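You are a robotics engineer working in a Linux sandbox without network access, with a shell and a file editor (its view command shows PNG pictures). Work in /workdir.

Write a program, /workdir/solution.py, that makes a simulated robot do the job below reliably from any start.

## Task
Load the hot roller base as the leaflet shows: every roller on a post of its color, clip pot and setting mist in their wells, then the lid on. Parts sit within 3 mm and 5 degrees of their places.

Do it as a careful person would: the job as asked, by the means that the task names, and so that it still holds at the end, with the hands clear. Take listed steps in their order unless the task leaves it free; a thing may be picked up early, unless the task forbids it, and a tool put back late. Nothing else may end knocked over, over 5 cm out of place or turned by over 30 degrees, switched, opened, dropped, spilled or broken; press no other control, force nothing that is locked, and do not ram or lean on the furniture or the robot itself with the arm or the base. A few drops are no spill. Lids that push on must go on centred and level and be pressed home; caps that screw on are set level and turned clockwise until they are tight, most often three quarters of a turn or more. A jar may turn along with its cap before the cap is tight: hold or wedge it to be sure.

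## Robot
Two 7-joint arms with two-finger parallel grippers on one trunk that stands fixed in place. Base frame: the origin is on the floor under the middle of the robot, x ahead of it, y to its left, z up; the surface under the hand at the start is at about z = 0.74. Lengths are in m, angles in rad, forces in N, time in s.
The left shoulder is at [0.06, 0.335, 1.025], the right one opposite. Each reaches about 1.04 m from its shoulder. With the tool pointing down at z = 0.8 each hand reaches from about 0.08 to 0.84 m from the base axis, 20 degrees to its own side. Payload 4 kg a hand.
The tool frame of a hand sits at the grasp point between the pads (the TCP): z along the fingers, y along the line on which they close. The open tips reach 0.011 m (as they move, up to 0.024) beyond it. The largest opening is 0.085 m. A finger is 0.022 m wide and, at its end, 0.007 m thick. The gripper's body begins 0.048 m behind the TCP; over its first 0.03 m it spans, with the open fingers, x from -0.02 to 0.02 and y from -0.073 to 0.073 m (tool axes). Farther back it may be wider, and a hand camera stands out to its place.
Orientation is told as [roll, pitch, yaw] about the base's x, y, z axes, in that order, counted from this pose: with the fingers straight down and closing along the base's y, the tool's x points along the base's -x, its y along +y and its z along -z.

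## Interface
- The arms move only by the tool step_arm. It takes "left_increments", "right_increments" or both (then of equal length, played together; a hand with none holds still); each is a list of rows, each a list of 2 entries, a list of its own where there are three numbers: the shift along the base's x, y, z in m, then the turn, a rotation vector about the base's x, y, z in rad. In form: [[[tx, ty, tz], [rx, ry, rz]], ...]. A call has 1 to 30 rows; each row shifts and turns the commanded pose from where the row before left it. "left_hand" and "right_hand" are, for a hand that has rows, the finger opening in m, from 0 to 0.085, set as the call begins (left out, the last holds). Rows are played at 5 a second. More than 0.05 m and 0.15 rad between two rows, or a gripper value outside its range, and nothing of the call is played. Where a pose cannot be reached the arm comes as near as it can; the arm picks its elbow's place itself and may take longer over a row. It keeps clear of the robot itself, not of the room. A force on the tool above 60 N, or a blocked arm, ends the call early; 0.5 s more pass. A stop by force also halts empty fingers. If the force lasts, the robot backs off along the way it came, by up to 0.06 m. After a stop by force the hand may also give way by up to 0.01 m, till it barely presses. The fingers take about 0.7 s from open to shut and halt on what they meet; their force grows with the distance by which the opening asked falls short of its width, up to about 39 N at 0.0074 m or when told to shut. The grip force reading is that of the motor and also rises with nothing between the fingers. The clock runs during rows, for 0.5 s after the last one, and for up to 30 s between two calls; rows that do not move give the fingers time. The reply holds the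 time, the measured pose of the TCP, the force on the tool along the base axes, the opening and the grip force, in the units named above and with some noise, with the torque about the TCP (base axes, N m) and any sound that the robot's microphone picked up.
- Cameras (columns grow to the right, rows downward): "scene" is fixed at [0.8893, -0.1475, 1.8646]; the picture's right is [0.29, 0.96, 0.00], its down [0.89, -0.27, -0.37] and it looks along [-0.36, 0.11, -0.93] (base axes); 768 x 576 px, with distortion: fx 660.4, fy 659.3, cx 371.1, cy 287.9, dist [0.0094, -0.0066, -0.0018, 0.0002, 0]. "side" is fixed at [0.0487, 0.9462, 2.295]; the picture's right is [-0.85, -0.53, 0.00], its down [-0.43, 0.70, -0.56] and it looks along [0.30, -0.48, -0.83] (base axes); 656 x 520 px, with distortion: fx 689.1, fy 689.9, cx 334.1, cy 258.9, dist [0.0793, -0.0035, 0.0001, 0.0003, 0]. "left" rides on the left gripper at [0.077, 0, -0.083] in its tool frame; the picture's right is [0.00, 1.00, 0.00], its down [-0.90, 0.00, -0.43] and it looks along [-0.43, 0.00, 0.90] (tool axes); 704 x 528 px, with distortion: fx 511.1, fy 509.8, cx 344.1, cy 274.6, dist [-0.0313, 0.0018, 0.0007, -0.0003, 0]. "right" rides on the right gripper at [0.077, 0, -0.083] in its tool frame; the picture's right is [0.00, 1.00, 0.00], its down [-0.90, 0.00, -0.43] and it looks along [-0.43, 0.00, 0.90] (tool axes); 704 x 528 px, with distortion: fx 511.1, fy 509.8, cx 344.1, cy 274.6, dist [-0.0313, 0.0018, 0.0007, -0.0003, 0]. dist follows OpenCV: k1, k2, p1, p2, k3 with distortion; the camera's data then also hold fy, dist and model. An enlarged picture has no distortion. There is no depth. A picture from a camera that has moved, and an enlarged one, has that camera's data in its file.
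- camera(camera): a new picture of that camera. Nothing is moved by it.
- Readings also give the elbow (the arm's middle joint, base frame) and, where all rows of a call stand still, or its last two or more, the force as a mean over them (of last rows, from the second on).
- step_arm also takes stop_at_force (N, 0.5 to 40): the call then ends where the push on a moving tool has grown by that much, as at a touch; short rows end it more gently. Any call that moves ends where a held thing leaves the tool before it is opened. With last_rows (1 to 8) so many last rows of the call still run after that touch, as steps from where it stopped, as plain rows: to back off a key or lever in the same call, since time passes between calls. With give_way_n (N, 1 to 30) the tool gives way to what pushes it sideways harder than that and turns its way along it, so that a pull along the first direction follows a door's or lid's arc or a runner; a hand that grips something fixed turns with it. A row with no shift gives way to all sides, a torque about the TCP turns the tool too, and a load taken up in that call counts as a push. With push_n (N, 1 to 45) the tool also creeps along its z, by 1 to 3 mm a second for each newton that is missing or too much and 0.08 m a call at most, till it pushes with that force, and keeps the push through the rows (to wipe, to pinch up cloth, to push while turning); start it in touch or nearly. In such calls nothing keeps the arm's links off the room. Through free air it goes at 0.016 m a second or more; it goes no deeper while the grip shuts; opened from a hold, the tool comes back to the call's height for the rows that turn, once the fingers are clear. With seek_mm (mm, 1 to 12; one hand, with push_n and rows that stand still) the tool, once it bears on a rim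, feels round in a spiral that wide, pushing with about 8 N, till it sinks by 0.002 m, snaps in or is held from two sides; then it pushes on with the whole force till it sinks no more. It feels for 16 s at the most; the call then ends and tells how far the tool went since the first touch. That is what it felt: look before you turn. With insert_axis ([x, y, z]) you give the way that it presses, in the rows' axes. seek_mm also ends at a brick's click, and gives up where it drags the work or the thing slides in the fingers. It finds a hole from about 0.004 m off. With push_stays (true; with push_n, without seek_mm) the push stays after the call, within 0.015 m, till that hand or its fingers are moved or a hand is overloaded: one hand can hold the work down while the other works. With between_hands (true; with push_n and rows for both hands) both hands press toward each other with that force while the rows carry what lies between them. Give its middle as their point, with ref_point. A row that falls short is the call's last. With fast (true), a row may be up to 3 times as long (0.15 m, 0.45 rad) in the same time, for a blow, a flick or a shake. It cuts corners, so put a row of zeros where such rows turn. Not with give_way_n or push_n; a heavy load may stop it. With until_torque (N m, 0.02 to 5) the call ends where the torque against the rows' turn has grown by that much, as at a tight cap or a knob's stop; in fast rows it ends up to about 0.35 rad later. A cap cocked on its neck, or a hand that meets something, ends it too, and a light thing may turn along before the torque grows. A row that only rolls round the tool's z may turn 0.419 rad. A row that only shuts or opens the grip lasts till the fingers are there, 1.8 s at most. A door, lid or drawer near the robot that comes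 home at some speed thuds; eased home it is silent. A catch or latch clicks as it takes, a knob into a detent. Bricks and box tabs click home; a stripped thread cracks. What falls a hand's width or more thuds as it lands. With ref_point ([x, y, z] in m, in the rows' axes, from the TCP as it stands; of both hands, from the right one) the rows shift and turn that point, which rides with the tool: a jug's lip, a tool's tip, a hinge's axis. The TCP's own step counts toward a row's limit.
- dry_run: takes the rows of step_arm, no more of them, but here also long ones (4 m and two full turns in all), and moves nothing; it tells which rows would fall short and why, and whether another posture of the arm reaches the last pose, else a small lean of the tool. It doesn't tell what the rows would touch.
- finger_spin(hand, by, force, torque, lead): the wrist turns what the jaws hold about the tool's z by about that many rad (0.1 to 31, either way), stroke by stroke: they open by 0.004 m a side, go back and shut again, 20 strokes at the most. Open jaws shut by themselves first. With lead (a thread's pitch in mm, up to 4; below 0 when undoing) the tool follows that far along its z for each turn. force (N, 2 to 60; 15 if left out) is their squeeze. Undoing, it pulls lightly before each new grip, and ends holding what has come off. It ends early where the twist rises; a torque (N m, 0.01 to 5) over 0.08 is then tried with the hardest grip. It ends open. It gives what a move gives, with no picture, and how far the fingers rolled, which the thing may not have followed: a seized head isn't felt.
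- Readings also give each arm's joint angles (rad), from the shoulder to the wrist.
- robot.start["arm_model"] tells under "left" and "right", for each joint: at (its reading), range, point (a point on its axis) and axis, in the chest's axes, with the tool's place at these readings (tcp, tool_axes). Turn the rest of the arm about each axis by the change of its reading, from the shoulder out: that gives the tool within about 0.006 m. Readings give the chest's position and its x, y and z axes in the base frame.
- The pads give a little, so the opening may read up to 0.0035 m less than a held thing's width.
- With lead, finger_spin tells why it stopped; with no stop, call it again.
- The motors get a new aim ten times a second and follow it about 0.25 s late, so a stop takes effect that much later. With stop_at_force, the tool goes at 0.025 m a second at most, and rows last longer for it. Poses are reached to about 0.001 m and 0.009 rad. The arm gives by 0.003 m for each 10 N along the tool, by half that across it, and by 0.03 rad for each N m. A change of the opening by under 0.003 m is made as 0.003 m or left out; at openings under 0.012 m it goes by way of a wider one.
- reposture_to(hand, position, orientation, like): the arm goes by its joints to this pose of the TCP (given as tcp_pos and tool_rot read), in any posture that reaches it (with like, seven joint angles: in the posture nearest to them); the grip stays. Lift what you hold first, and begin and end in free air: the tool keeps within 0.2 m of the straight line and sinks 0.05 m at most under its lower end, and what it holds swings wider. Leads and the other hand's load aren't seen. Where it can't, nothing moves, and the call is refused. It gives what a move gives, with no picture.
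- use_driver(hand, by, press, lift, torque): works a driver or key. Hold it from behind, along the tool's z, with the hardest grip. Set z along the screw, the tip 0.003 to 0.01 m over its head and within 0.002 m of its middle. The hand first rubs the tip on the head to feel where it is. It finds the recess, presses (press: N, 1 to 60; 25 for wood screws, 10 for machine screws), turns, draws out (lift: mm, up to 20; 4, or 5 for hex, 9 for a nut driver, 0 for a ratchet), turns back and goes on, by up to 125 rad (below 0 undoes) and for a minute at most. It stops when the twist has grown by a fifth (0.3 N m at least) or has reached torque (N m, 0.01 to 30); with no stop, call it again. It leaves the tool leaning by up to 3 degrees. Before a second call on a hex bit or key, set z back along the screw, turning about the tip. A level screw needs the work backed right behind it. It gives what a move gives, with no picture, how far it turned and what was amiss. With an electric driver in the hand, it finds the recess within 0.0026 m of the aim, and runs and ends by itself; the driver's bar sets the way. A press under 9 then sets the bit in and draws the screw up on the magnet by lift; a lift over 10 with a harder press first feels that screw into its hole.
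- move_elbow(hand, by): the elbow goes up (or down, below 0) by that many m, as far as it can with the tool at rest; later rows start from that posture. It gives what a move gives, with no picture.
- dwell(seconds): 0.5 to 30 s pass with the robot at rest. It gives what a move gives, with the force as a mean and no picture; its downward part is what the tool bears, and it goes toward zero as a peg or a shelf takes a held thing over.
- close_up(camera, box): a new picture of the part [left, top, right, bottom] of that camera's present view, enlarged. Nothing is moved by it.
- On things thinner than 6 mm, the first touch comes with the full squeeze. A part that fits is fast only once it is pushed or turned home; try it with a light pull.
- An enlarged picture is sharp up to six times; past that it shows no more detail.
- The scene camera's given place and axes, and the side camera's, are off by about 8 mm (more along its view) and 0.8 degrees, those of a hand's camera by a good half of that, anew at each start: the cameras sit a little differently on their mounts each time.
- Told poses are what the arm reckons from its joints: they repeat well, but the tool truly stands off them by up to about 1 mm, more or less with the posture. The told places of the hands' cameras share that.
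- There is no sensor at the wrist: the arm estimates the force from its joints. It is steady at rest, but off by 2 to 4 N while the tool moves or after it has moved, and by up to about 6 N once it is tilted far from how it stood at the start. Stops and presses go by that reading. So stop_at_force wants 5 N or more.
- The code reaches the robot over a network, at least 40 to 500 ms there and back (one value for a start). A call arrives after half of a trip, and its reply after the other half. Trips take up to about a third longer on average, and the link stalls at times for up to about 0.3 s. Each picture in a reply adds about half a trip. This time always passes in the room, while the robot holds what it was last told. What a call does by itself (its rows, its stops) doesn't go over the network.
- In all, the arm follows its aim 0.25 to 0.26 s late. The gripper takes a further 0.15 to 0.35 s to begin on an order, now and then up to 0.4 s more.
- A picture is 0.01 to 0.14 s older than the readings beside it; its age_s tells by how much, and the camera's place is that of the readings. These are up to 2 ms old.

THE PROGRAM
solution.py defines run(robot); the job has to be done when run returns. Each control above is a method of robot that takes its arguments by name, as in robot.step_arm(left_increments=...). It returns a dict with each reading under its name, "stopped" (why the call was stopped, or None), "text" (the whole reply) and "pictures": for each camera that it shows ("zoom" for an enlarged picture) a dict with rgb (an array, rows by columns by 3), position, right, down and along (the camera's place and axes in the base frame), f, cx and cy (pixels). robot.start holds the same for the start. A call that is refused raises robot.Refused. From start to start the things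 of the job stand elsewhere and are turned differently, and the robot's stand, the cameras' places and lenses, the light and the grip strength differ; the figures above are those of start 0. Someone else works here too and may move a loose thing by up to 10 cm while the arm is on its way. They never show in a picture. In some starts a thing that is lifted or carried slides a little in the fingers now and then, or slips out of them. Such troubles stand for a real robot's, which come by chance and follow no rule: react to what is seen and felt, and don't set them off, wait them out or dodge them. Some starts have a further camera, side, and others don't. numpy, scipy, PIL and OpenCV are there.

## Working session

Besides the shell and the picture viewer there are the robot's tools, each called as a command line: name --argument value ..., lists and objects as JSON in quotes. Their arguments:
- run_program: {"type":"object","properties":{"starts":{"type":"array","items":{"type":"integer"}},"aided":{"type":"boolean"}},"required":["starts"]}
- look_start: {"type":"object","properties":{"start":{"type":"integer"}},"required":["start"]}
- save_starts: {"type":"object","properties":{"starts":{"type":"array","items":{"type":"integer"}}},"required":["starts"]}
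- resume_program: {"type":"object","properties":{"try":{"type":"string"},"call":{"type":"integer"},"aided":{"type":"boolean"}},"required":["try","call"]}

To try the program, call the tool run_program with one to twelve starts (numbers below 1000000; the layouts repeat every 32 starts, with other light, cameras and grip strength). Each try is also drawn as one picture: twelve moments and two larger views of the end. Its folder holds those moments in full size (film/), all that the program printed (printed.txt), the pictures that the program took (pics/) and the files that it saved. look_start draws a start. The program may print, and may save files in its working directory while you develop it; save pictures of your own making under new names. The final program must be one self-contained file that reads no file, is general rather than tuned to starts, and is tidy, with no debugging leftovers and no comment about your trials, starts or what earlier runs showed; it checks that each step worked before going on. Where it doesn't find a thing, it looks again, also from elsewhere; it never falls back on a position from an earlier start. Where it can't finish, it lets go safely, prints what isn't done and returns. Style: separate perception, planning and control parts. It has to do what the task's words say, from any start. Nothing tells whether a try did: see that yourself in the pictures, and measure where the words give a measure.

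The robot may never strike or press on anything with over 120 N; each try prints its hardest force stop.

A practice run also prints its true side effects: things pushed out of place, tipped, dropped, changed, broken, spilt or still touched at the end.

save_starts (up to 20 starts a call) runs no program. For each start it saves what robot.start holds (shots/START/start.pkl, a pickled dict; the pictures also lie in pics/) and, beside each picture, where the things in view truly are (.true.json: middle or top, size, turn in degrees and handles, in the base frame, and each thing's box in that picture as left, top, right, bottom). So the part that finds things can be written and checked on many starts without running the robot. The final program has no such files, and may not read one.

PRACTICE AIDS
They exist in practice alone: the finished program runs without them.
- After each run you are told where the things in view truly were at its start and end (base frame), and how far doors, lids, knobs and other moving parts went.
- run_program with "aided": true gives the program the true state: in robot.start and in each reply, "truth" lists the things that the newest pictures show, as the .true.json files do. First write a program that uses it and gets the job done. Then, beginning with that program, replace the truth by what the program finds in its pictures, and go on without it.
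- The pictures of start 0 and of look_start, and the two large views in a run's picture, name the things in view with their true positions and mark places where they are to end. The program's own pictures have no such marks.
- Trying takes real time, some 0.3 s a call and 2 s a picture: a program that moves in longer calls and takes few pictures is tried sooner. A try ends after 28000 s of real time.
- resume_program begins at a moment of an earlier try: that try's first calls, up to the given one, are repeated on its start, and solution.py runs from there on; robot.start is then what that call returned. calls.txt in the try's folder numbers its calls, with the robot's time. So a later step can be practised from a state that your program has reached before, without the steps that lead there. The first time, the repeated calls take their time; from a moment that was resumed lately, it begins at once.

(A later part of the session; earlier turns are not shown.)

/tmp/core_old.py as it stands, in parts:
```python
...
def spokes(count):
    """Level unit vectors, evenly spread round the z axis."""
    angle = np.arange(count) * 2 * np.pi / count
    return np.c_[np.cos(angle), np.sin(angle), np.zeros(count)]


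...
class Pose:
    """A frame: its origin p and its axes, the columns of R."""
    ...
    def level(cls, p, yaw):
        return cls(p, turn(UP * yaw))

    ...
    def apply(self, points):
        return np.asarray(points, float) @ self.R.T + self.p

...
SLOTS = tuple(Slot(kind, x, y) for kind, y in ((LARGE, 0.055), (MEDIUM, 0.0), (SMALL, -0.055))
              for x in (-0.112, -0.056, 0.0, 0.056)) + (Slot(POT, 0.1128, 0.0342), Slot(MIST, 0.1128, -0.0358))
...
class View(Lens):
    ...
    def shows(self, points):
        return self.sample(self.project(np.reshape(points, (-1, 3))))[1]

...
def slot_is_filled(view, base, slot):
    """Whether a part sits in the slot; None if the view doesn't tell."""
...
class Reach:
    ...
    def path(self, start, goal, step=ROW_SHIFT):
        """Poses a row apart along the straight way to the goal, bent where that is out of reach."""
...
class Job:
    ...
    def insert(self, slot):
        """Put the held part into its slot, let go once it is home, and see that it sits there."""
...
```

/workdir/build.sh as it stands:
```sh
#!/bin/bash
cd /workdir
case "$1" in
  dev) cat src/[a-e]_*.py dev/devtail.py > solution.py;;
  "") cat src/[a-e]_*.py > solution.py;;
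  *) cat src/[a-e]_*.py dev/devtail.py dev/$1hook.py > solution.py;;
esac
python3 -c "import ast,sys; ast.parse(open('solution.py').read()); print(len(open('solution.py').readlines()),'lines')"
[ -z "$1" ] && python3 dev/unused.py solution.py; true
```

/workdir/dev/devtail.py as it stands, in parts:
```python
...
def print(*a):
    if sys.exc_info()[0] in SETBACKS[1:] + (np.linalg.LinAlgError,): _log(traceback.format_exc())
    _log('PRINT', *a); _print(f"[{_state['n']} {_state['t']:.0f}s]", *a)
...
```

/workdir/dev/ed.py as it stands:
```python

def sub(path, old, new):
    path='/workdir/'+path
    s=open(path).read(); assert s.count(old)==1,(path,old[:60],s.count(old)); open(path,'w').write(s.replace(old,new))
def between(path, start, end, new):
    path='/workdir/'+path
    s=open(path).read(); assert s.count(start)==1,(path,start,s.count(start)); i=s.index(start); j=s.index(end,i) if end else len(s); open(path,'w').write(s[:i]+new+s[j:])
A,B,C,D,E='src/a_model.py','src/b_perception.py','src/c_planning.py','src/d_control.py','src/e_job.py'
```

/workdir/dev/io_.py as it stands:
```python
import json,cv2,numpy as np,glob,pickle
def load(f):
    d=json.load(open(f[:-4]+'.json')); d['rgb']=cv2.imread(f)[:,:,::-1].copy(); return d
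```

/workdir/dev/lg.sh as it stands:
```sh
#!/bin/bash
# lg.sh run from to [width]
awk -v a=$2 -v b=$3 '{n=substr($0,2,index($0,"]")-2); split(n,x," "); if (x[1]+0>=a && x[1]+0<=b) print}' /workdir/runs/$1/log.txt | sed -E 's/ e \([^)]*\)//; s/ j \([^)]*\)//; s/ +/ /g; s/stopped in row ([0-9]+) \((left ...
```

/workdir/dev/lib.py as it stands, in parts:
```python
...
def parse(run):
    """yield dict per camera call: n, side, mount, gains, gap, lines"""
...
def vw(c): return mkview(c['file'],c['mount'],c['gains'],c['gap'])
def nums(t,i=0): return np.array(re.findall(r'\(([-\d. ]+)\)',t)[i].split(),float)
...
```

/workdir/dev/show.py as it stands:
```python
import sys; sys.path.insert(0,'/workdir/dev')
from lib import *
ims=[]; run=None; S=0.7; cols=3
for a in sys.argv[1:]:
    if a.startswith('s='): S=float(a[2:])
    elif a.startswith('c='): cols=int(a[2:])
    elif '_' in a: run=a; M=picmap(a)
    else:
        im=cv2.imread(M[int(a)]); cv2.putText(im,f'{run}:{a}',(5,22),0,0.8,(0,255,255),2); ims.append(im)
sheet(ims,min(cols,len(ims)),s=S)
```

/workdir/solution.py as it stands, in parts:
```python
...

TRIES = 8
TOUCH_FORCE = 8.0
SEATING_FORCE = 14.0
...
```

```bash
cd /workdir; diff -r /tmp/src_v2 src | head -150; grep -E "solve_mount|TRUTH clip pot" runs/022_start20/log.txt | cut -c1-160; python3 dev/show.py 022_start20 301 s=1 c=1
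```

```text
diff -r /tmp/src_v2/b_perception.py src/b_perception.py
155a156
>     shaded: bool = False    # where it faces away from the eye, it may be darker than what lies behind it
162c163
<         return Edge(self.points[keep], self.outward[keep], self.colour, self.along[keep])
---
>         return replace(self, points=self.points[keep], outward=self.outward[keep], along=self.along[keep])
172c173
<         return Edge(self.points - np.outer(self.faces(eye), UP * height), self.outward, self.colour)
---
>         return replace(self, points=self.points - np.outer(self.faces(eye), UP * height))
222a224,228
>     drop = level[:, inside] - level[:, outside]
>     if edge.shaded:
>         # A rise counts as well, where there is no fall.
>         away = ~edge.faces(pose.local(view.pose.p))
>         fall[away], drop[away] = np.maximum(fall[away], -0.03 * fall[away]), np.abs(drop[away])
224c230
<              & (level[:, inside] - level[:, outside] > np.minimum(7, 2 + 0.12 * rgb.max(-1)[:, inside]))
---
>              & (drop > np.minimum(7, 2 + 0.12 * rgb.max(-1)[:, inside]))
395,396c401,402
<             rim.points = rim.points + CAP_ROUNDING * unit(rim.outward + np.outer(slope, UP))
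<             return [rim.wall(eye, kind.cap - CAP_ROUNDING)]
---
>             points = rim.points + CAP_ROUNDING * unit(rim.outward + np.outer(slope, UP))
>             return [replace(rim, points=points, shaded=True).wall(eye, kind.cap - CAP_ROUNDING)]
diff -r /tmp/src_v2/c_planning.py src/c_planning.py
259,260c259,263
< def plan_upright(reach, obstacles, kind, hold, top, room, avoid=()):
<     """The best heading at which to take or leave an upright part; None if none is in reach."""
---
> def plan_upright(reach, obstacles, kind, hold, top, room, avoid):
>     """The best heading at which to take or leave an upright part; None if none is in reach.
> 
>     Headings like those of the tool poses to avoid count for less.
>     """
262a266
>     avoid = [tool_angles(tool.R)[0] for tool in avoid if np.linalg.norm((tool.p - top)[:2]) < 0.025]
269,270c273,274
<             merit = min(clearance, AMPLE_CLEARANCE) - 0.0012 * abs(heading - reach.bearing(top)) - 0.004 * tried
<             plans.append(Plan(tool, clearance, merit))
---
>             worth = min(clearance, min(clearance, AMPLE_CLEARANCE) * 0.6 ** tried)
>             plans.append(Plan(tool, clearance, worth - 0.0012 * abs(heading - reach.bearing(top))))
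276c280
<     kind, plans = thing.kind, []
---
>     kind, seat, plans = thing.kind, scene.base.apply(slot.seat), []
281c285
<         leave = take and plan_upright(reach, around_slot, kind, hold, scene.base.apply(slot.seat), ROOM_TO_LEAVE)
---
>         leave = take and plan_upright(reach, around_slot, kind, hold, seat, ROOM_TO_LEAVE, avoid)
diff -r /tmp/src_v2/e_job.py src/e_job.py
25c25
<         self.tried = []          # tool poses at which a fallen part was not got hold of
---
>         self.tried = []          # tool poses that have been tried for the part that is due
376a377
>         self.tried.clear()
378c379
<     def choose(self, slot, avoid):
---
>     def choose(self, slot):
382,383c383
<             plans = [(thing, plan_fetch(arm.reach, scene, thing, slot, avoid.get(thing, ())))
<                      for thing in scene.loose(slot.kind)]
---
>             plans = [(thing, plan_fetch(arm.reach, scene, thing, slot, self.tried)) for thing in scene.loose(slot.kind)]
393c393
<         scene, kind, avoid = self.scene, slot.kind, {}
---
>         scene, kind, unseen = self.scene, slot.kind, []
396c396
<             arm, thing, plan = self.choose(slot, avoid)
---
>             arm, thing, plan = self.choose(slot)
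401,403c401,404
<                 if len(avoid.setdefault(thing, [])) > 1 and thing in scene.things:
<                     scene.things.remove(thing)
<                 avoid[thing].append(tool_angles(arm.pose.R)[0])
---
>                 self.tried.append(plan.tool)
>                 unseen.append(thing)
>                 if unseen.count(thing) > 2:
>                     scene.things = scene.without(thing).things
407,409c408,411
<             if (np.linalg.norm(thing.pose.p - top) < 0.008 and clearance > min(plan.clearance - 0.001, 0.003)
<                     and self.reach_for(thing, tool)):
<                 break
---
>             if np.linalg.norm(thing.pose.p - top) < 0.008 and clearance > min(plan.clearance - 0.001, 0.003):
>                 self.tried.append(tool)
>                 if self.reach_for(thing, tool):
>                     break
453c455
<             plan = plan_upright(arm.reach, Obstacles(scene, slot), kind, hold, seat, ROOM_TO_LEAVE)
---
>             plan = plan_upright(arm.reach, Obstacles(scene, slot), kind, hold, seat, ROOM_TO_LEAVE, self.tried)
467a470
>         self.tried.append(plan.tool)
480c483,485
<             self.measure_hold(track_held_top)
---
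>             # A well shades what stands in it, so there a touch at its full depth tells more than a picture.
>             if kind.post or abs(arm.pose.p[2] - tool.p[2]) > 0.002:
>                 self.measure_hold(track_held_top)
497a503
>             self.tried.append(arm.pose)
[ 22   59.6]    solve_mount n 5 (-3.4 1.5 -3.3 -5.5 -4.0 2.8) base (646.3 7.8 786.2) -95.94 err 0.37
[ 45  119.7]    solve_mount n 5 (1.7 -2.7 -0.2 3.7 -1.1 -0.2) base (646.1 8.0 786.7) -95.95 err 0.22
[334  555.0]     TRUTH clip pot [0.763, 0.454, 0.893] yaw -97.0 tilt 0
[336  559.4]     TRUTH clip pot [0.656, -0.059, 0.895] yaw 178.0 tilt 0
[338  562.0]     TRUTH clip pot [0.528, 0.021, 0.895] yaw 178.0 tilt 0
[356  584.2]     TRUTH clip pot [0.66, -0.057, 0.894] yaw 173.0 tilt 0
[405  679.9]     TRUTH clip pot [0.669, -0.107, 0.798] yaw 178.0 tilt 0
```

View /workdir/dev/t.png

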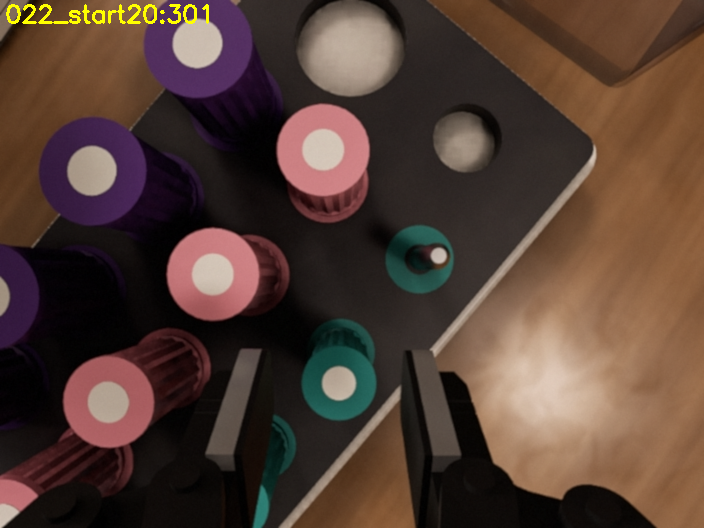

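```bash
cd /workdir; cat > dev/k5.py <<'EOF'
# slot_is_filled for the wells, old against new, by whether the part was in
import sys; sys.path.insert(0,'/workdir/dev')
from lib import *
import core_old as O
from collections import Counter
T=Counter()
for run in sys.argv[1:]:
    C=parse(run)
    l=[l for c in C.values() for l in c['lines'] if l.startswith('solve_mount')][-1]
    bp=nums(l,1)/1000; yaw=np.radians(float(l.split(')')[2].split()[0])); base=Pose.level(bp,yaw)
    done={i:min([n for n,c in C.items() if any(x.startswith(f'slot_is_filled {i} ') for x in c['lines'])],default=9999) for i in (12,13)}
    for n,c in C.items():
        fb=[x for x in c['lines'] if x.startswith('follow_base True')]
        if fb: base=Pose.level(nums(fb[-1])/1000,np.radians(float(fb[-1].split(')')[1])))
        if n<46 or not (fb or any(x.startswith('slot_is') for x in c['lines'])): continue
        v=vw(c)
        for i in (12,13):
            if not v.shows(base.apply(SLOTS[i].seat)+0.7*SLOTS[i].kind.mark*spokes(8)).all(): continue
            a=O.slot_is_filled(v,O.Pose(base.p,base.R),O.SLOTS[i]); b=slot_is_filled(v,base,SLOTS[i])
            T[(i,'in' if n>=done[i] else 'empty',a,b)]+=1
            if n<done[i] and b: print('false filled',run,n,i,a,b)
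for k in sorted(T,key=str): print(k,T[k])
EOF
export OMP_NUM_THREADS=1 OPENBLAS_NUM_THREADS=1; timeout 550 python3 dev/k5.py $(ls runs | grep -E '^0(20|22|24)'); ./build.sh dev
```

```text
(12, 'empty', False, False) 124
(12, 'in', None, None) 12
(12, 'in', True, True) 49
(13, 'empty', False, False) 119
(13, 'empty', False, None) 2
(13, 'empty', None, None) 13
(13, 'in', True, True) 42
2509 lines
```

run_program --starts '[26,28,58,60]' --aided true

```text
start 26: the program ran to its end; ended at 1159 s after 578 calls; force stops 0; side effects: none; picture: runs/026_start26/film.png
truly, at the start (base frame, m): hot roller base middle [0.6, -0.074, 0.787], turned 170.0 degrees; large hot roller middle [0.637, 0.24, 0.775], turned -90.0 degrees; large hot roller middle [0.485, 0.246, 0.771], turned -21.0 degrees; large hot roller middle [0.75, 0.175, 0.775], turned -180.0 degrees; large hot roller middle [0.578, 0.282, 0.775], turned 109.0 degrees; medium hot roller middle [0.697, 0.298, 0.775], turned -90.0 degrees; medium hot roller middle [0.472, 0.352, 0.771], turned 61.0 degrees; medium hot roller middle [0.577, 0.356, 0.775], turned -90.0 degrees; medium hot roller middle [0.637, 0.182, 0.775], turned -90.0 degrees; small hot roller middle [0.577, 0.196, 0.775], turned -21.0 degrees; small hot roller middle [0.767, 0.375, 0.775], turned 42.0 degrees; small hot roller middle [0.483, 0.163, 0.771], turned 18.0 degrees; small hot roller middle [0.64, 0.111, 0.771], turned 24.0 degrees; clip pot middle [0.763, 0.32, 0.768], turned -90.0 degrees; setting mist middle [0.746, 0.26, 0.78], turned -106.0 degrees; roller set lid middle [0.645, -0.382, 0.794], turned -94.0 degrees
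truly, at the end (base frame, m): hot roller base middle [0.601, -0.073, 0.787], turned 170.0 degrees; large hot roller middle [0.535, -0.118, 0.817], turned -89.0 degrees; large hot roller middle [0.646, -0.138, 0.817], turned -52.0 degrees; large hot roller middle [0.591, -0.128, 0.817], turned 122.0 degrees; large hot roller middle [0.701, -0.147, 0.817], turned 78.0 degrees; medium hot roller middle [0.656, -0.084, 0.817], turned -146.0 degrees; medium hot roller middle [0.545, -0.064, 0.817], turned -26.0 degrees; medium hot roller middle [0.601, -0.073, 0.817], turned -154.0 degrees; medium hot roller middle [0.711, -0.093, 0.817], turned -139.0 degrees; small hot roller middle [0.721, -0.039, 0.817], turned -61.0 degrees; small hot roller middle [0.555, -0.01, 0.817], turned -66.0 degrees; small hot roller middle [0.611, -0.019, 0.817], turned -17.0 degrees; small hot roller middle [0.666, -0.029, 0.817], turned -11.0 degrees; clip pot middle [0.483, -0.087, 0.798], turned 171.0 degrees; setting mist middle [0.495, -0.019, 0.81], turned -138.0 degrees; roller set lid middle [0.602, -0.073, 0.828], turned -10.0 degrees
[52 127s] the large roller: it slipped out of the fingers; trying again
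[76 194s] the large roller: the fingers met something on the way down; trying again
[100 266s] the large roller: the fingers met something on the way down; trying again
[125 332s] the large roller: the fingers met something on the way down; trying again
[577 1159s] The base is loaded and the lid is on.
calls 577 sim 1159 cpu 84

start 28: the program ran to its end; ended at 756 s after 410 calls; force stops 0; side effects: none; picture: runs/026_start28/film.png
truly, at the start (base frame, m): hot roller base middle [0.651, -0.008, 0.787], turned 159.0 degrees; large hot roller middle [0.614, 0.337, 0.775], turned 104.0 degrees; large hot roller middle [0.627, 0.394, 0.775], turned -90.0 degrees; large hot roller middle [0.747, 0.278, 0.775], turned -90.0 degrees; large hot roller middle [0.526, 0.39, 0.771], turned 31.0 degrees; medium hot roller middle [0.827, 0.27, 0.775], turned 43.0 degrees; medium hot roller middle [0.662, 0.27, 0.775], turned 173.0 degrees; medium hot roller middle [0.55, 0.472, 0.771], turned 5.0 degrees; medium hot roller middle [0.533, 0.25, 0.771], turned 179.0 degrees; small hot roller middle [0.641, 0.461, 0.775], turned -77.0 degrees; small hot roller middle [0.738, 0.381, 0.775], turned -123.0 degrees; small hot roller middle [0.687, 0.394, 0.775], turned -90.0 degrees; small hot roller middle [0.747, 0.336, 0.775], turned -90.0 degrees; clip pot middle [0.813, 0.415, 0.768], turned -90.0 degrees; setting mist middle [0.81, 0.356, 0.78], turned -129.0 degrees; roller set lid middle [0.631, -0.331, 0.794], turned 25.0 degrees
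truly, at the end (base frame, m): hot roller base middle [0.651, -0.008, 0.787], turned 159.0 degrees; large hot roller middle [0.632, -0.06, 0.817], turned 70.0 degrees; large hot roller middle [0.684, -0.08, 0.817], turned -160.0 degrees; large hot roller middle [0.579, -0.04, 0.817], turned -81.0 degrees; large hot roller middle [0.736, -0.1, 0.817], turned -9.0 degrees; medium hot roller middle [0.599, 0.012, 0.817], turned -23.0 degrees; medium hot roller middle [0.756, -0.049, 0.817], turned 106.0 degrees; medium hot roller middle [0.703, -0.029, 0.817], turned -80.0 degrees; medium hot roller middle [0.651, -0.008, 0.817], turned 121.0 degrees; small hot roller middle [0.723, 0.023, 0.817], turned -155.0 degrees; small hot roller middle [0.671, 0.043, 0.817], turned -142.0 degrees; small hot roller middle [0.775, 0.003, 0.817], turned -156.0 degrees; small hot roller middle [0.619, 0.063, 0.817], turned -151.0 degrees; clip pot middle [0.532, 0.001, 0.798], turned -81.0 degrees; setting mist middle [0.559, 0.066, 0.81], turned -159.0 degrees; roller set lid middle [0.651, -0.008, 0.828], turned -21.0 degrees
[410 756s] The base is loaded and the lid is on.
calls 410 sim 756 cpu 31

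start 58: the program ran to its end; ended at 600 s after 399 calls; force stops 0; side effects: none; picture: runs/026_start58/film.png
truly, at the start (base frame, m): hot roller base middle [0.6, -0.074, 0.787], turned 170.0 degrees; large hot roller middle [0.637, 0.24, 0.775], turned -90.0 degrees; large hot roller middle [0.485, 0.246, 0.771], turned -21.0 degrees; large hot roller middle [0.75, 0.175, 0.775], turned -180.0 degrees; large hot roller middle [0.578, 0.282, 0.775], turned 109.0 degrees; medium hot roller middle [0.697, 0.298, 0.775], turned -90.0 degrees; medium hot roller middle [0.472, 0.352, 0.771], turned 61.0 degrees; medium hot roller middle [0.577, 0.356, 0.775], turned -90.0 degrees; medium hot roller middle [0.637, 0.182, 0.775], turned -90.0 degrees; small hot roller middle [0.577, 0.196, 0.775], turned -21.0 degrees; small hot roller middle [0.767, 0.375, 0.775], turned 42.0 degrees; small hot roller middle [0.483, 0.163, 0.771], turned 18.0 degrees; small hot roller middle [0.64, 0.111, 0.771], turned 24.0 degrees; clip pot middle [0.763, 0.32, 0.768], turned -90.0 degrees; setting mist middle [0.746, 0.26, 0.78], turned -106.0 degrees; roller set lid middle [0.645, -0.382, 0.794], turned -94.0 degrees
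truly, at the end (base frame, m): hot roller base middle [0.6, -0.074, 0.787], turned 170.0 degrees; large hot roller middle [0.536, -0.118, 0.817], turned -88.0 degrees; large hot roller middle [0.591, -0.128, 0.817], turned -51.0 degrees; large hot roller middle [0.701, -0.148, 0.817], turned 156.0 degrees; large hot roller middle [0.646, -0.138, 0.817], turned 75.0 degrees; medium hot roller middle [0.711, -0.094, 0.817], turned -155.0 degrees; medium hot roller middle [0.6, -0.074, 0.817], turned -28.0 degrees; medium hot roller middle [0.545, -0.064, 0.817], turned -152.0 degrees; medium hot roller middle [0.656, -0.084, 0.817], turned -135.0 degrees; small hot roller middle [0.72, -0.04, 0.817], turned -61.0 degrees; small hot roller middle [0.555, -0.009, 0.817], turned -66.0 degrees; small hot roller middle [0.611, -0.019, 0.817], turned 23.0 degrees; small hot roller middle [0.666, -0.03, 0.817], turned 23.0 degrees; clip pot middle [0.482, -0.087, 0.798], turned 176.0 degrees; setting mist middle [0.495, -0.018, 0.81], turned -139.0 degrees; roller set lid middle [0.601, -0.073, 0.828], turned -10.0 degrees
[399 599s] The base is loaded and the lid is on.
calls 399 sim 599 cpu 29

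start 60: the program ran to its end; ended at 704 s after 418 calls; force stops 0; side effects: none; picture: runs/026_start60/film.png
truly, at the start (base frame, m): hot roller base middle [0.651, -0.008, 0.787], turned 159.0 degrees; large hot roller middle [0.614, 0.337, 0.775], turned 105.0 degrees; large hot roller middle [0.627, 0.394, 0.775], turned -90.0 degrees; large hot roller middle [0.747, 0.278, 0.775], turned -90.0 degrees; large hot roller middle [0.526, 0.39, 0.771], turned 31.0 degrees; medium hot roller middle [0.827, 0.27, 0.775], turned 43.0 degrees; medium hot roller middle [0.662, 0.27, 0.775], turned 173.0 degrees; medium hot roller middle [0.55, 0.472, 0.771], turned 5.0 degrees; medium hot roller middle [0.532, 0.251, 0.771], turned 179.0 degrees; small hot roller middle [0.641, 0.461, 0.775], turned -77.0 degrees; small hot roller middle [0.738, 0.381, 0.775], turned -123.0 degrees; small hot roller middle [0.687, 0.394, 0.775], turned -90.0 degrees; small hot roller middle [0.747, 0.336, 0.775], turned -90.0 degrees; clip pot middle [0.813, 0.415, 0.768], turned -90.0 degrees; setting mist middle [0.81, 0.356, 0.78], turned -129.0 degrees; roller set lid middle [0.631, -0.331, 0.794], turned 25.0 degrees
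truly, at the end (base frame, m): hot roller base middle [0.651, -0.008, 0.787], turned 159.0 degrees; large hot roller middle [0.632, -0.06, 0.817], turned 69.0 degrees; large hot roller middle [0.684, -0.08, 0.817], turned -160.0 degrees; large hot roller middle [0.579, -0.039, 0.817], turned -165.0 degrees; large hot roller middle [0.736, -0.099, 0.817], turned -9.0 degrees; medium hot roller middle [0.599, 0.012, 0.817], turned -24.0 degrees; medium hot roller middle [0.756, -0.048, 0.817], turned 105.0 degrees; medium hot roller middle [0.704, -0.029, 0.817], turned -80.0 degrees; medium hot roller middle [0.651, -0.008, 0.817], turned 120.0 degrees; small hot roller middle [0.723, 0.023, 0.817], turned -115.0 degrees; small hot roller middle [0.671, 0.044, 0.817], turned -137.0 degrees; small hot roller middle [0.776, 0.003, 0.817], turned -126.0 degrees; small hot roller middle [0.619, 0.064, 0.817], turned -126.0 degrees; clip pot middle [0.533, 0.002, 0.798], turned -81.0 degrees; setting mist middle [0.559, 0.066, 0.81], turned -159.0 degrees; roller set lid middle [0.652, -0.009, 0.828], turned -21.0 degrees
[418 704s] The base is loaded and the lid is on.
calls 418 sim 704 cpu 31
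```

```bash
cd /workdir; cat dev/ev.sh; bash dev/lg.sh 026_start26 48 160 190 | grep -v -E "note_things|shares|dot_contrast|camera|reposture" | cut -c1-190 | head -120
```

```text
#!/bin/bash
# ev.sh run from to : recovery events only
dev/lg.sh $1 $2 $3 ${4:-135} | grep -E "PRINT|DROP|TRUTH|locate_part|shares|dot_con|plan_rescue|plan_set_down|choose_spots|follow_fallen|on_deck|REFUSED|Error|short|find_patches" | sed -E 's/^\[ ?([0-9]+) [0-9.]+\]/\1/; s/ hot roller| roller//; s/TRUTH/T/'
[ 48 118.1] track_held_top large roller (749.5 177.3 804.5) yaw 0.02 ax (-0.0 -0.0) hits 66/66 first 48/48 d (-0.0 -0.0 -0.9)
[ 49 121.2] l 5 (750.5 176.0 795.5) f (0.3 -0.7 -1.6) gap 0.036 
[ 50 123.4] l 7 (750.6 175.6 922.5) f (0.5 -0.9 0.0) gap 0.036 
[ 51 123.4] TRUTH large hot roller [0.751, 0.176, 0.902] yaw -180.0 tilt 0
[ 51 123.4] track_held_top large roller (750.0 177.3 932.0) yaw 0.04 ax (-0.1 -0.1) hits 51/53 first 48/48 d (0.4 0.1 -0.5)
[ 51 123.4] track_held large roller (750.0 177.3 932.0) yaw 0.04 ax (-0.1 -0.1) hits 51/53 first 48/48 d (0.4 0.1 -0.5)
[ 52 127.0] l 9 (660.9 -118.1 923.1) f (-0.3 -1.3 1.5) gap 0.0291 stopped in row 9 (left hand): the held thing left the tool; the commanded pose is now the measured one stopped in row 9 (lef
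[ 52 127.0] PRINT the large roller: it slipped out of the fingers; trying again
[ 53 129.1] l 4 (660.8 -118.1 923.3) f (-0.2 -1.4 1.2) gap 0.0443 
[ 54 130.6] l 3 (661.0 -118.1 999.1) f (0.5 -2.2 1.3) gap 0.0443 
[ 56 138.8] l 2 (615.3 60.7 987.9) f (3.7 0.9 1.2) gap 0.0853 
[ 57 138.8] TRUTH large hot roller [0.686, -0.076, 0.805] yaw 164.0 tilt 90
[ 58 140.7] l 2 (615.0 60.6 999.7) f (3.5 0.2 0.0) gap 0.0853 
[ 60 148.9] l 2 (575.1 -53.4 1075.2) f (0.7 -1.2 -0.4) gap 0.0853 
[ 63 157.5] l 2 (459.0 -132.8 1022.6) f (2.3 -2.9 -2.3) gap 0.0853 
[ 64 157.5] follow_base True (600.4 -72.2 785.8) 169.81
[ 64 157.5] follow_base True (600.1 -72.5 785.8) 169.76
[ 64 157.5] follow_base True (599.9 -72.4 785.8) 169.70
[ 64 157.5] find_patches purple (686 -75 804)
[ 64 157.5] locate_part large roller near (686 -75 804) -> mid (685.8 -74.0 804.6) ax (0.25 0.97 -0.01)
[ 66 174.6] l 2 (467.1 359.0 1068.5) f (-1.2 -1.1 -0.3) gap 0.0853 
[ 68 178.8] l 10 (466.4 -1.8 1068.4) f (0.1 -1.1 1.4) gap 0.0853 
[ 69 178.8] choose_spots 20 of 1341
[ 69 178.8] plan_set_down (449.6 -232.9 798.2) angles (-24 76 0) clear 18.6 ax (-0.00 0.00 1.00)
[ 69 178.8] plan_rescue (689.5 -50.6 816.1) angles (75 -15 -11) w 37 clear -0.2 stand 76
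[ 71 185.8] l 4 (685.6 -48.4 898.8) f (-0.1 0.4 -0.6) gap 0.0431 
[ 72 187.1] l 2 (685.7 -50.1 886.4) f (-0.1 0.1 -0.3) gap 0.0431 
[ 73 187.1] follow_fallen (1.5 -1.5 0.0)
[ 74 190.3] l 9 F (685.5 -51.6 845.0) f (1.2 2.3 -1.1) gap 0.0431 
[ 75 192.4] l 6 F (688.7 -54.8 826.5) f (1.0 -0.6 -0.3) gap 0.0431 STOP6
[ 76 193.7] l 2 (688.3 -54.2 827.5) f (1.3 -2.4 -0.7) gap 0.0431 
[ 76 193.7] PRINT the large roller: the fingers met something on the way down; trying again
[ 77 195.2] l 3 (689.0 -53.1 900.4) f (2.5 -1.7 0.6) gap 0.0431 
[ 78 196.9] l 4 (689.4 -52.8 1000.2) f (1.1 -0.5 -0.3) gap 0.0431 
[ 80 210.6] l 2 (615.0 60.7 987.4) f (0.9 -0.6 1.4) gap 0.0853 
[ 82 212.5] l 2 (615.1 60.7 999.8) f (1.8 0.4 -0.5) gap 0.0853 
[ 84 220.7] l 2 (575.5 -52.4 1035.7) f (-0.9 -2.2 -0.6) gap 0.0853 
[ 87 229.5] l 2 (477.1 -124.8 988.8) f (-0.2 -5.1 0.2) gap 0.0853 
[ 88 229.5] follow_base True (600.9 -72.2 785.8) 169.89
[ 88 229.5] follow_base True (600.3 -72.0 785.8) 169.87
[ 88 229.5] follow_base True (599.9 -72.1 785.8) 169.80
[ 88 229.5] find_patches purple (687 -75 804)
[ 88 229.5] locate_part large roller near (687 -75 804) -> mid (685.9 -73.3 804.4) ax (0.26 0.97 -0.00)
[ 89 239.2] l 2 (477.4 -124.7 1000.2) f (1.7 -3.4 -1.7) gap 0.0853 
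[ 91 247.6] l 2 (465.8 359.0 1068.4) f (-0.3 -2.6 -1.3) gap 0.0853 
[ 93 252.0] l 10 (466.4 -1.6 1068.5) f (1.3 -0.7 -0.2) gap 0.0853 
[ 94 252.0] choose_spots 20 of 1307
[ 94 252.0] plan_set_down (372.5 -223.6 773.4) angles (-36 10 0) clear 20.0 ax (-0.81 0.59 0.00)
[ 94 252.0] plan_rescue (689.6 -50.8 815.6) angles (-105 10 11) w 37 clear -0.3 stand -80
[ 95 258.0] l 16 (684.2 -50.4 898.1) f (-0.2 -1.9 -0.6) gap 0.0418 
[ 96 259.3] l 2 (682.2 -49.5 885.3) f (-0.3 -1.2 1.0) gap 0.0418 
[ 97 259.3] follow_fallen (1.5 1.5 0.0)
[ 98 262.6] l 9 F (686.0 -49.2 844.4) f (1.5 -1.3 0.7) gap 0.0418 
[ 99 264.2] l 6 F (686.7 -50.7 837.1) f (0.2 -2.2 -0.2) gap 0.0418 STOP3
[100 265.5] l 2 (686.8 -50.5 838.2) f (-0.5 -3.7 -0.8) gap 0.0418 
[100 265.5] PRINT the large roller: the fingers met something on the way down; trying again
[101 267.0] l 3 (687.7 -49.0 900.0) f (-0.6 -0.2 0.4) gap 0.0418 
[102 268.7] l 4 (687.3 -48.8 999.9) f (-0.7 0.1 0.6) gap 0.0418 
[104 275.8] l 2 (616.5 59.5 988.9) f (0.3 -0.7 0.3) gap 0.0853 
[106 277.6] l 2 (616.7 59.6 999.4) f (0.7 0.2 -1.5) gap 0.0853 
[108 285.7] l 2 (575.3 -53.0 1074.8) f (2.0 -1.1 -0.8) gap 0.0853 
[111 294.5] l 2 (477.5 -124.5 987.5) f (1.4 -3.0 -1.1) gap 0.0853 
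[112 294.5] follow_base True (600.6 -71.8 785.8) 169.96
[112 294.5] follow_base True (600.5 -71.8 785.8) 169.94
[112 294.5] follow_base True (600.3 -71.9 785.8) 169.88
[112 294.5] find_patches purple (686 -74 804)
[112 294.5] locate_part large roller near (686 -74 804) -> mid (686.0 -73.2 804.7) ax (0.26 0.97 -0.01)
[113 304.1] l 2 (477.9 -124.3 1000.2) f (1.6 -1.8 -1.3) gap 0.0853 
[115 312.5] l 2 (466.2 359.0 1068.9) f (-0.1 -1.1 -0.1) gap 0.0853 
[117 317.0] l 11 (467.5 -1.6 1067.9) f (0.7 -3.1 -1.3) gap 0.0853 
[118 317.0] choose_spots 20 of 1306
[118 317.0] plan_set_down (428.0 -257.2 801.3) angles (-60 56 0) clear 20.0 ax (0.00 0.00 1.00)
[118 317.0] plan_rescue (690.6 -46.9 816.5) angles (75 -35 -11) w 37 clear -0.9 stand 56
[120 324.1] l 4 (685.2 -46.0 898.7) f (2.2 -1.7 -0.9) gap 0.0415 
[121 325.4] l 2 (687.0 -45.6 886.3) f (1.2 -2.2 -0.3) gap 0.0415 
[122 325.4] follow_fallen (0.0 -1.5 0.0)
[123 328.5] l 8 F (685.3 -47.5 846.1) f (1.2 -2.1 -0.9) gap 0.0415 
[124 330.4] l 6 F (687.6 -53.0 835.8) f (0.5 -2.1 0.2) gap 0.0415 STOP5
[125 331.7] l 2 (687.9 -53.2 837.2) f (0.2 -2.1 -0.5) gap 0.0415 
[125 331.7] PRINT the large roller: the fingers met something on the way down; trying again
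[126 333.2] l 3 (687.5 -52.9 900.1) f (1.2 -1.2 -1.4) gap 0.0415 
[127 334.9] l 4 (687.5 -52.5 1001.5) f (0.1 -0.4 -0.3) gap 0.0415 
[129 347.3] l 2 (615.9 62.3 988.0) f (0.2 1.1 -0.6) gap 0.0853 
[131 349.1] l 2 (616.1 62.4 999.5) f (-0.2 0.6 -0.7) gap 0.0853 
[133 357.3] l 2 (575.7 -51.8 1034.6) f (0.5 -0.5 -1.3) gap 0.0853 
[136 366.1] l 2 (477.3 -124.8 988.5) f (-0.3 -2.5 0.2) gap 0.0853 
[137 366.1] follow_base True (600.6 -71.5 785.8) 169.97
[137 366.1] follow_base True (600.7 -71.8 785.8) 169.96
[137 366.1] follow_base True (600.3 -72.2 785.8) 169.88
[137 366.1] find_patches purple (686 -74 804)
[137 366.1] locate_part large roller near (686 -74 804) -> mid (686.0 -73.2 804.4) ax (0.26 0.97 -0.00)
[138 375.6] l 2 (477.3 -124.8 1000.5) f (-0.3 -2.2 -0.7) gap 0.0853 
[140 384.0] l 2 (467.0 359.4 1068.7) f (-0.2 -2.0 0.6) gap 0.0853 
[142 388.6] l 11 (466.6 -1.3 1068.6) f (0.7 -0.5 0.8) gap 0.0853 
[143 388.6] choose_spots 20 of 1316
[143 388.6] plan_set_down (418.8 91.5 778.0) angles (0 5 0) clear 18.4 ax (1.00 0.00 0.00)
[143 388.6] plan_rescue (685.4 -52.2 818.8) angles (75 5 -23) w 37 clear 0.6 stand 95
[144 394.1] l 12 (675.6 -50.1 898.8) f (0.9 -0.4 0.5) gap 0.0443 
[145 395.4] l 2 (675.1 -47.7 887.2) f (0.3 -1.0 0.7) gap 0.0443 
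[146 395.4] follow_fallen (0.0 0.0 0.0)
[147 398.6] l 9 F (675.7 -51.0 845.8) f (-0.2 -2.5 1.6) gap 0.0443 
[148 400.8] l 6 F (686.1 -52.6 819.2) f (-0.3 -4.2 0.8) gap 0.0443 
[149 403.0] l 5 (686.2 -52.7 819.7) f (0.2 -3.8 2.6) gap 0.0369 
[150 404.9] l 5 (685.8 -52.1 903.1) f (0.0 -2.2 0.6) gap 0.0369 
[150 404.9] plan_set_down (419.2 90.9 778.7) angles (-0 5 0) clear 18.4 ax (1.00 -0.00 0.00)
[151 408.4] l 12 (419.4 89.8 904.5) f (0.8 -0.6 -1.0) gap 0.0369 
[152 410.5] l 6 (418.2 89.6 798.1) f (1.6 0.5 0.7) gap 0.0369 
[153 412.9] l 6 F (419.3 90.1 775.1) f (1.6 0.3 -0.1) gap 0.0369 STOP6
[154 414.2] l 2 (418.9 90.0 775.9) f (2.3 0.4 -1.3) gap 0.0369 
[155 416.2] l 4 (418.9 90.0 775.9) f (2.2 0.5 -0.6) gap 0.0459 
[156 418.7] l 8 (419.0 90.0 899.9) f (-0.1 -2.8 1.7) gap 0.0459 
[157 420.4] l 4 (419.0 90.4 999.6) f (1.7 -1.1 -0.2) gap 0.0456 
[159 430.6] l 2 (618.5 82.6 1021.7) f (0.6 -1.2 -0.9) gap 0.0853 
[160 430.6] TRUTH large hot roller [0.398, 0.077, 0.759] yaw 90.0 tilt 90
```

```bash
cd /workdir; python3 dev/show.py 026_start26 57 61 64 73 97 146 s=0.75 c=3; bash dev/ev.sh 026_start26 160 260 | head -50
```

```text
160 T large [0.398, 0.077, 0.759] yaw 90.0 tilt 90
170 find_patches purple (398 78 758)
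181 dot_contrast -0.04
181 dot_contrast 0.42
181 shares (0.95 0.00)
181 locate_part large near (398 78 758) -> mid (397.5 78.2 758.8) ax (1.00 0.00 0.02)
187 choose_spots 20 of 1130
187 plan_set_down (491.5 -250.9 800.1) angles (-36 64 0) clear 19.4 ax (0.00 0.00 1.00)
187 plan_rescue (422.6 78.3 769.8) angles (0 -25 -0) w 37 clear 9.2 stand 64
191 shares (0.98 0.00)
191 follow_fallen (0.0 0.0 0.0)
195 plan_set_down (491.3 -250.9 800.5) angles (-36 64 0) clear 19.9 ax (0.00 -0.00 1.00)
196 REFUSED reposture_to it found no way there; nothing moved
208 T large [0.497, -0.258, 0.771] yaw 108.0 tilt 0
218 T large [0.577, 0.282, 0.902] yaw 109.0 tilt 0
220 T large [0.66, -0.117, 0.901] yaw 78.0 tilt 0
226 T large [0.702, -0.147, 0.817] yaw 78.0 tilt 0
241 T large [0.483, 0.247, 0.897] yaw -25.0 tilt 0
244 T large [0.607, -0.106, 0.902] yaw -52.0 tilt 0
250 T large [0.646, -0.138, 0.817] yaw -52.0 tilt 0
```

View /workdir/dev/t.png

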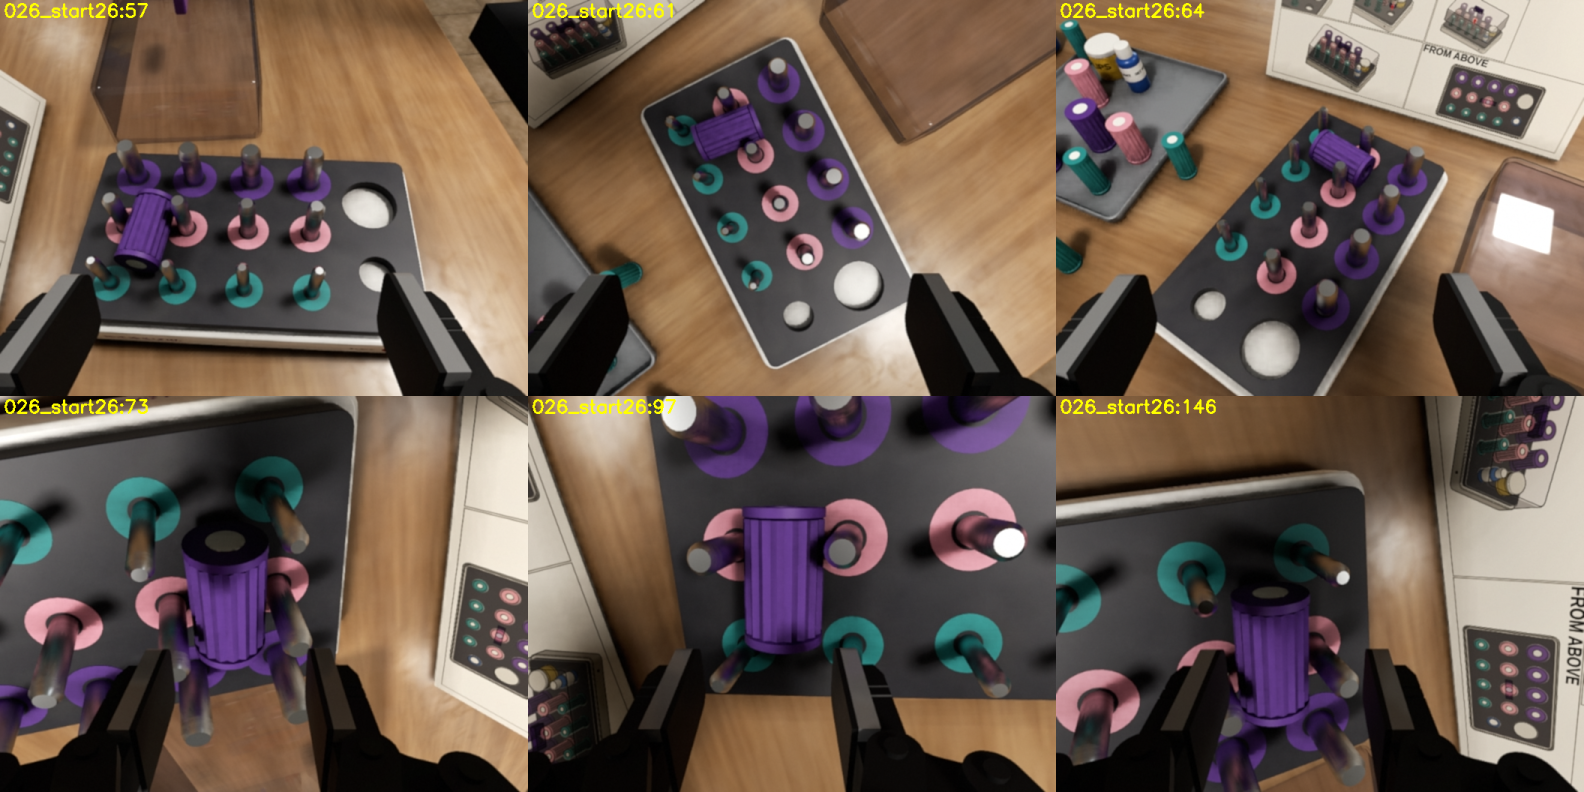

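```bash
cd /workdir; python3 - <<'EOF'
import sys; sys.path.insert(0,'dev')
from ed import *
sub(E,"TRIES = 8\n","TRIES = 12\n")
EOF
./build.sh; awk 'length>120' solution.py | wc -l; grep -n -i -E "truth|open\(|imwrite|_log|start [0-9]" solution.py; cp solution.py /tmp/solution_v3.py; md5sum solution.py; ls runs | sed 's/.*start//' | sort -n | uniq | tr '\n' ' '
```

```text
2400 lines
0
df9dcf1e01644fba8d99f91ba8aea64b  solution.py
0 1 2 3 4 5 6 7 8 9 10 11 12 13 14 15 16 17 18 19 20 21 22 23 24 25 26 27 28 29 30 31 32 33 35 38 41 43 48 49 51 58 60 66 68 69 71 72 74 76 77 78 79 96 97 99 101 102 103 105 106 107 111 130 131 140 142 143 161 
```

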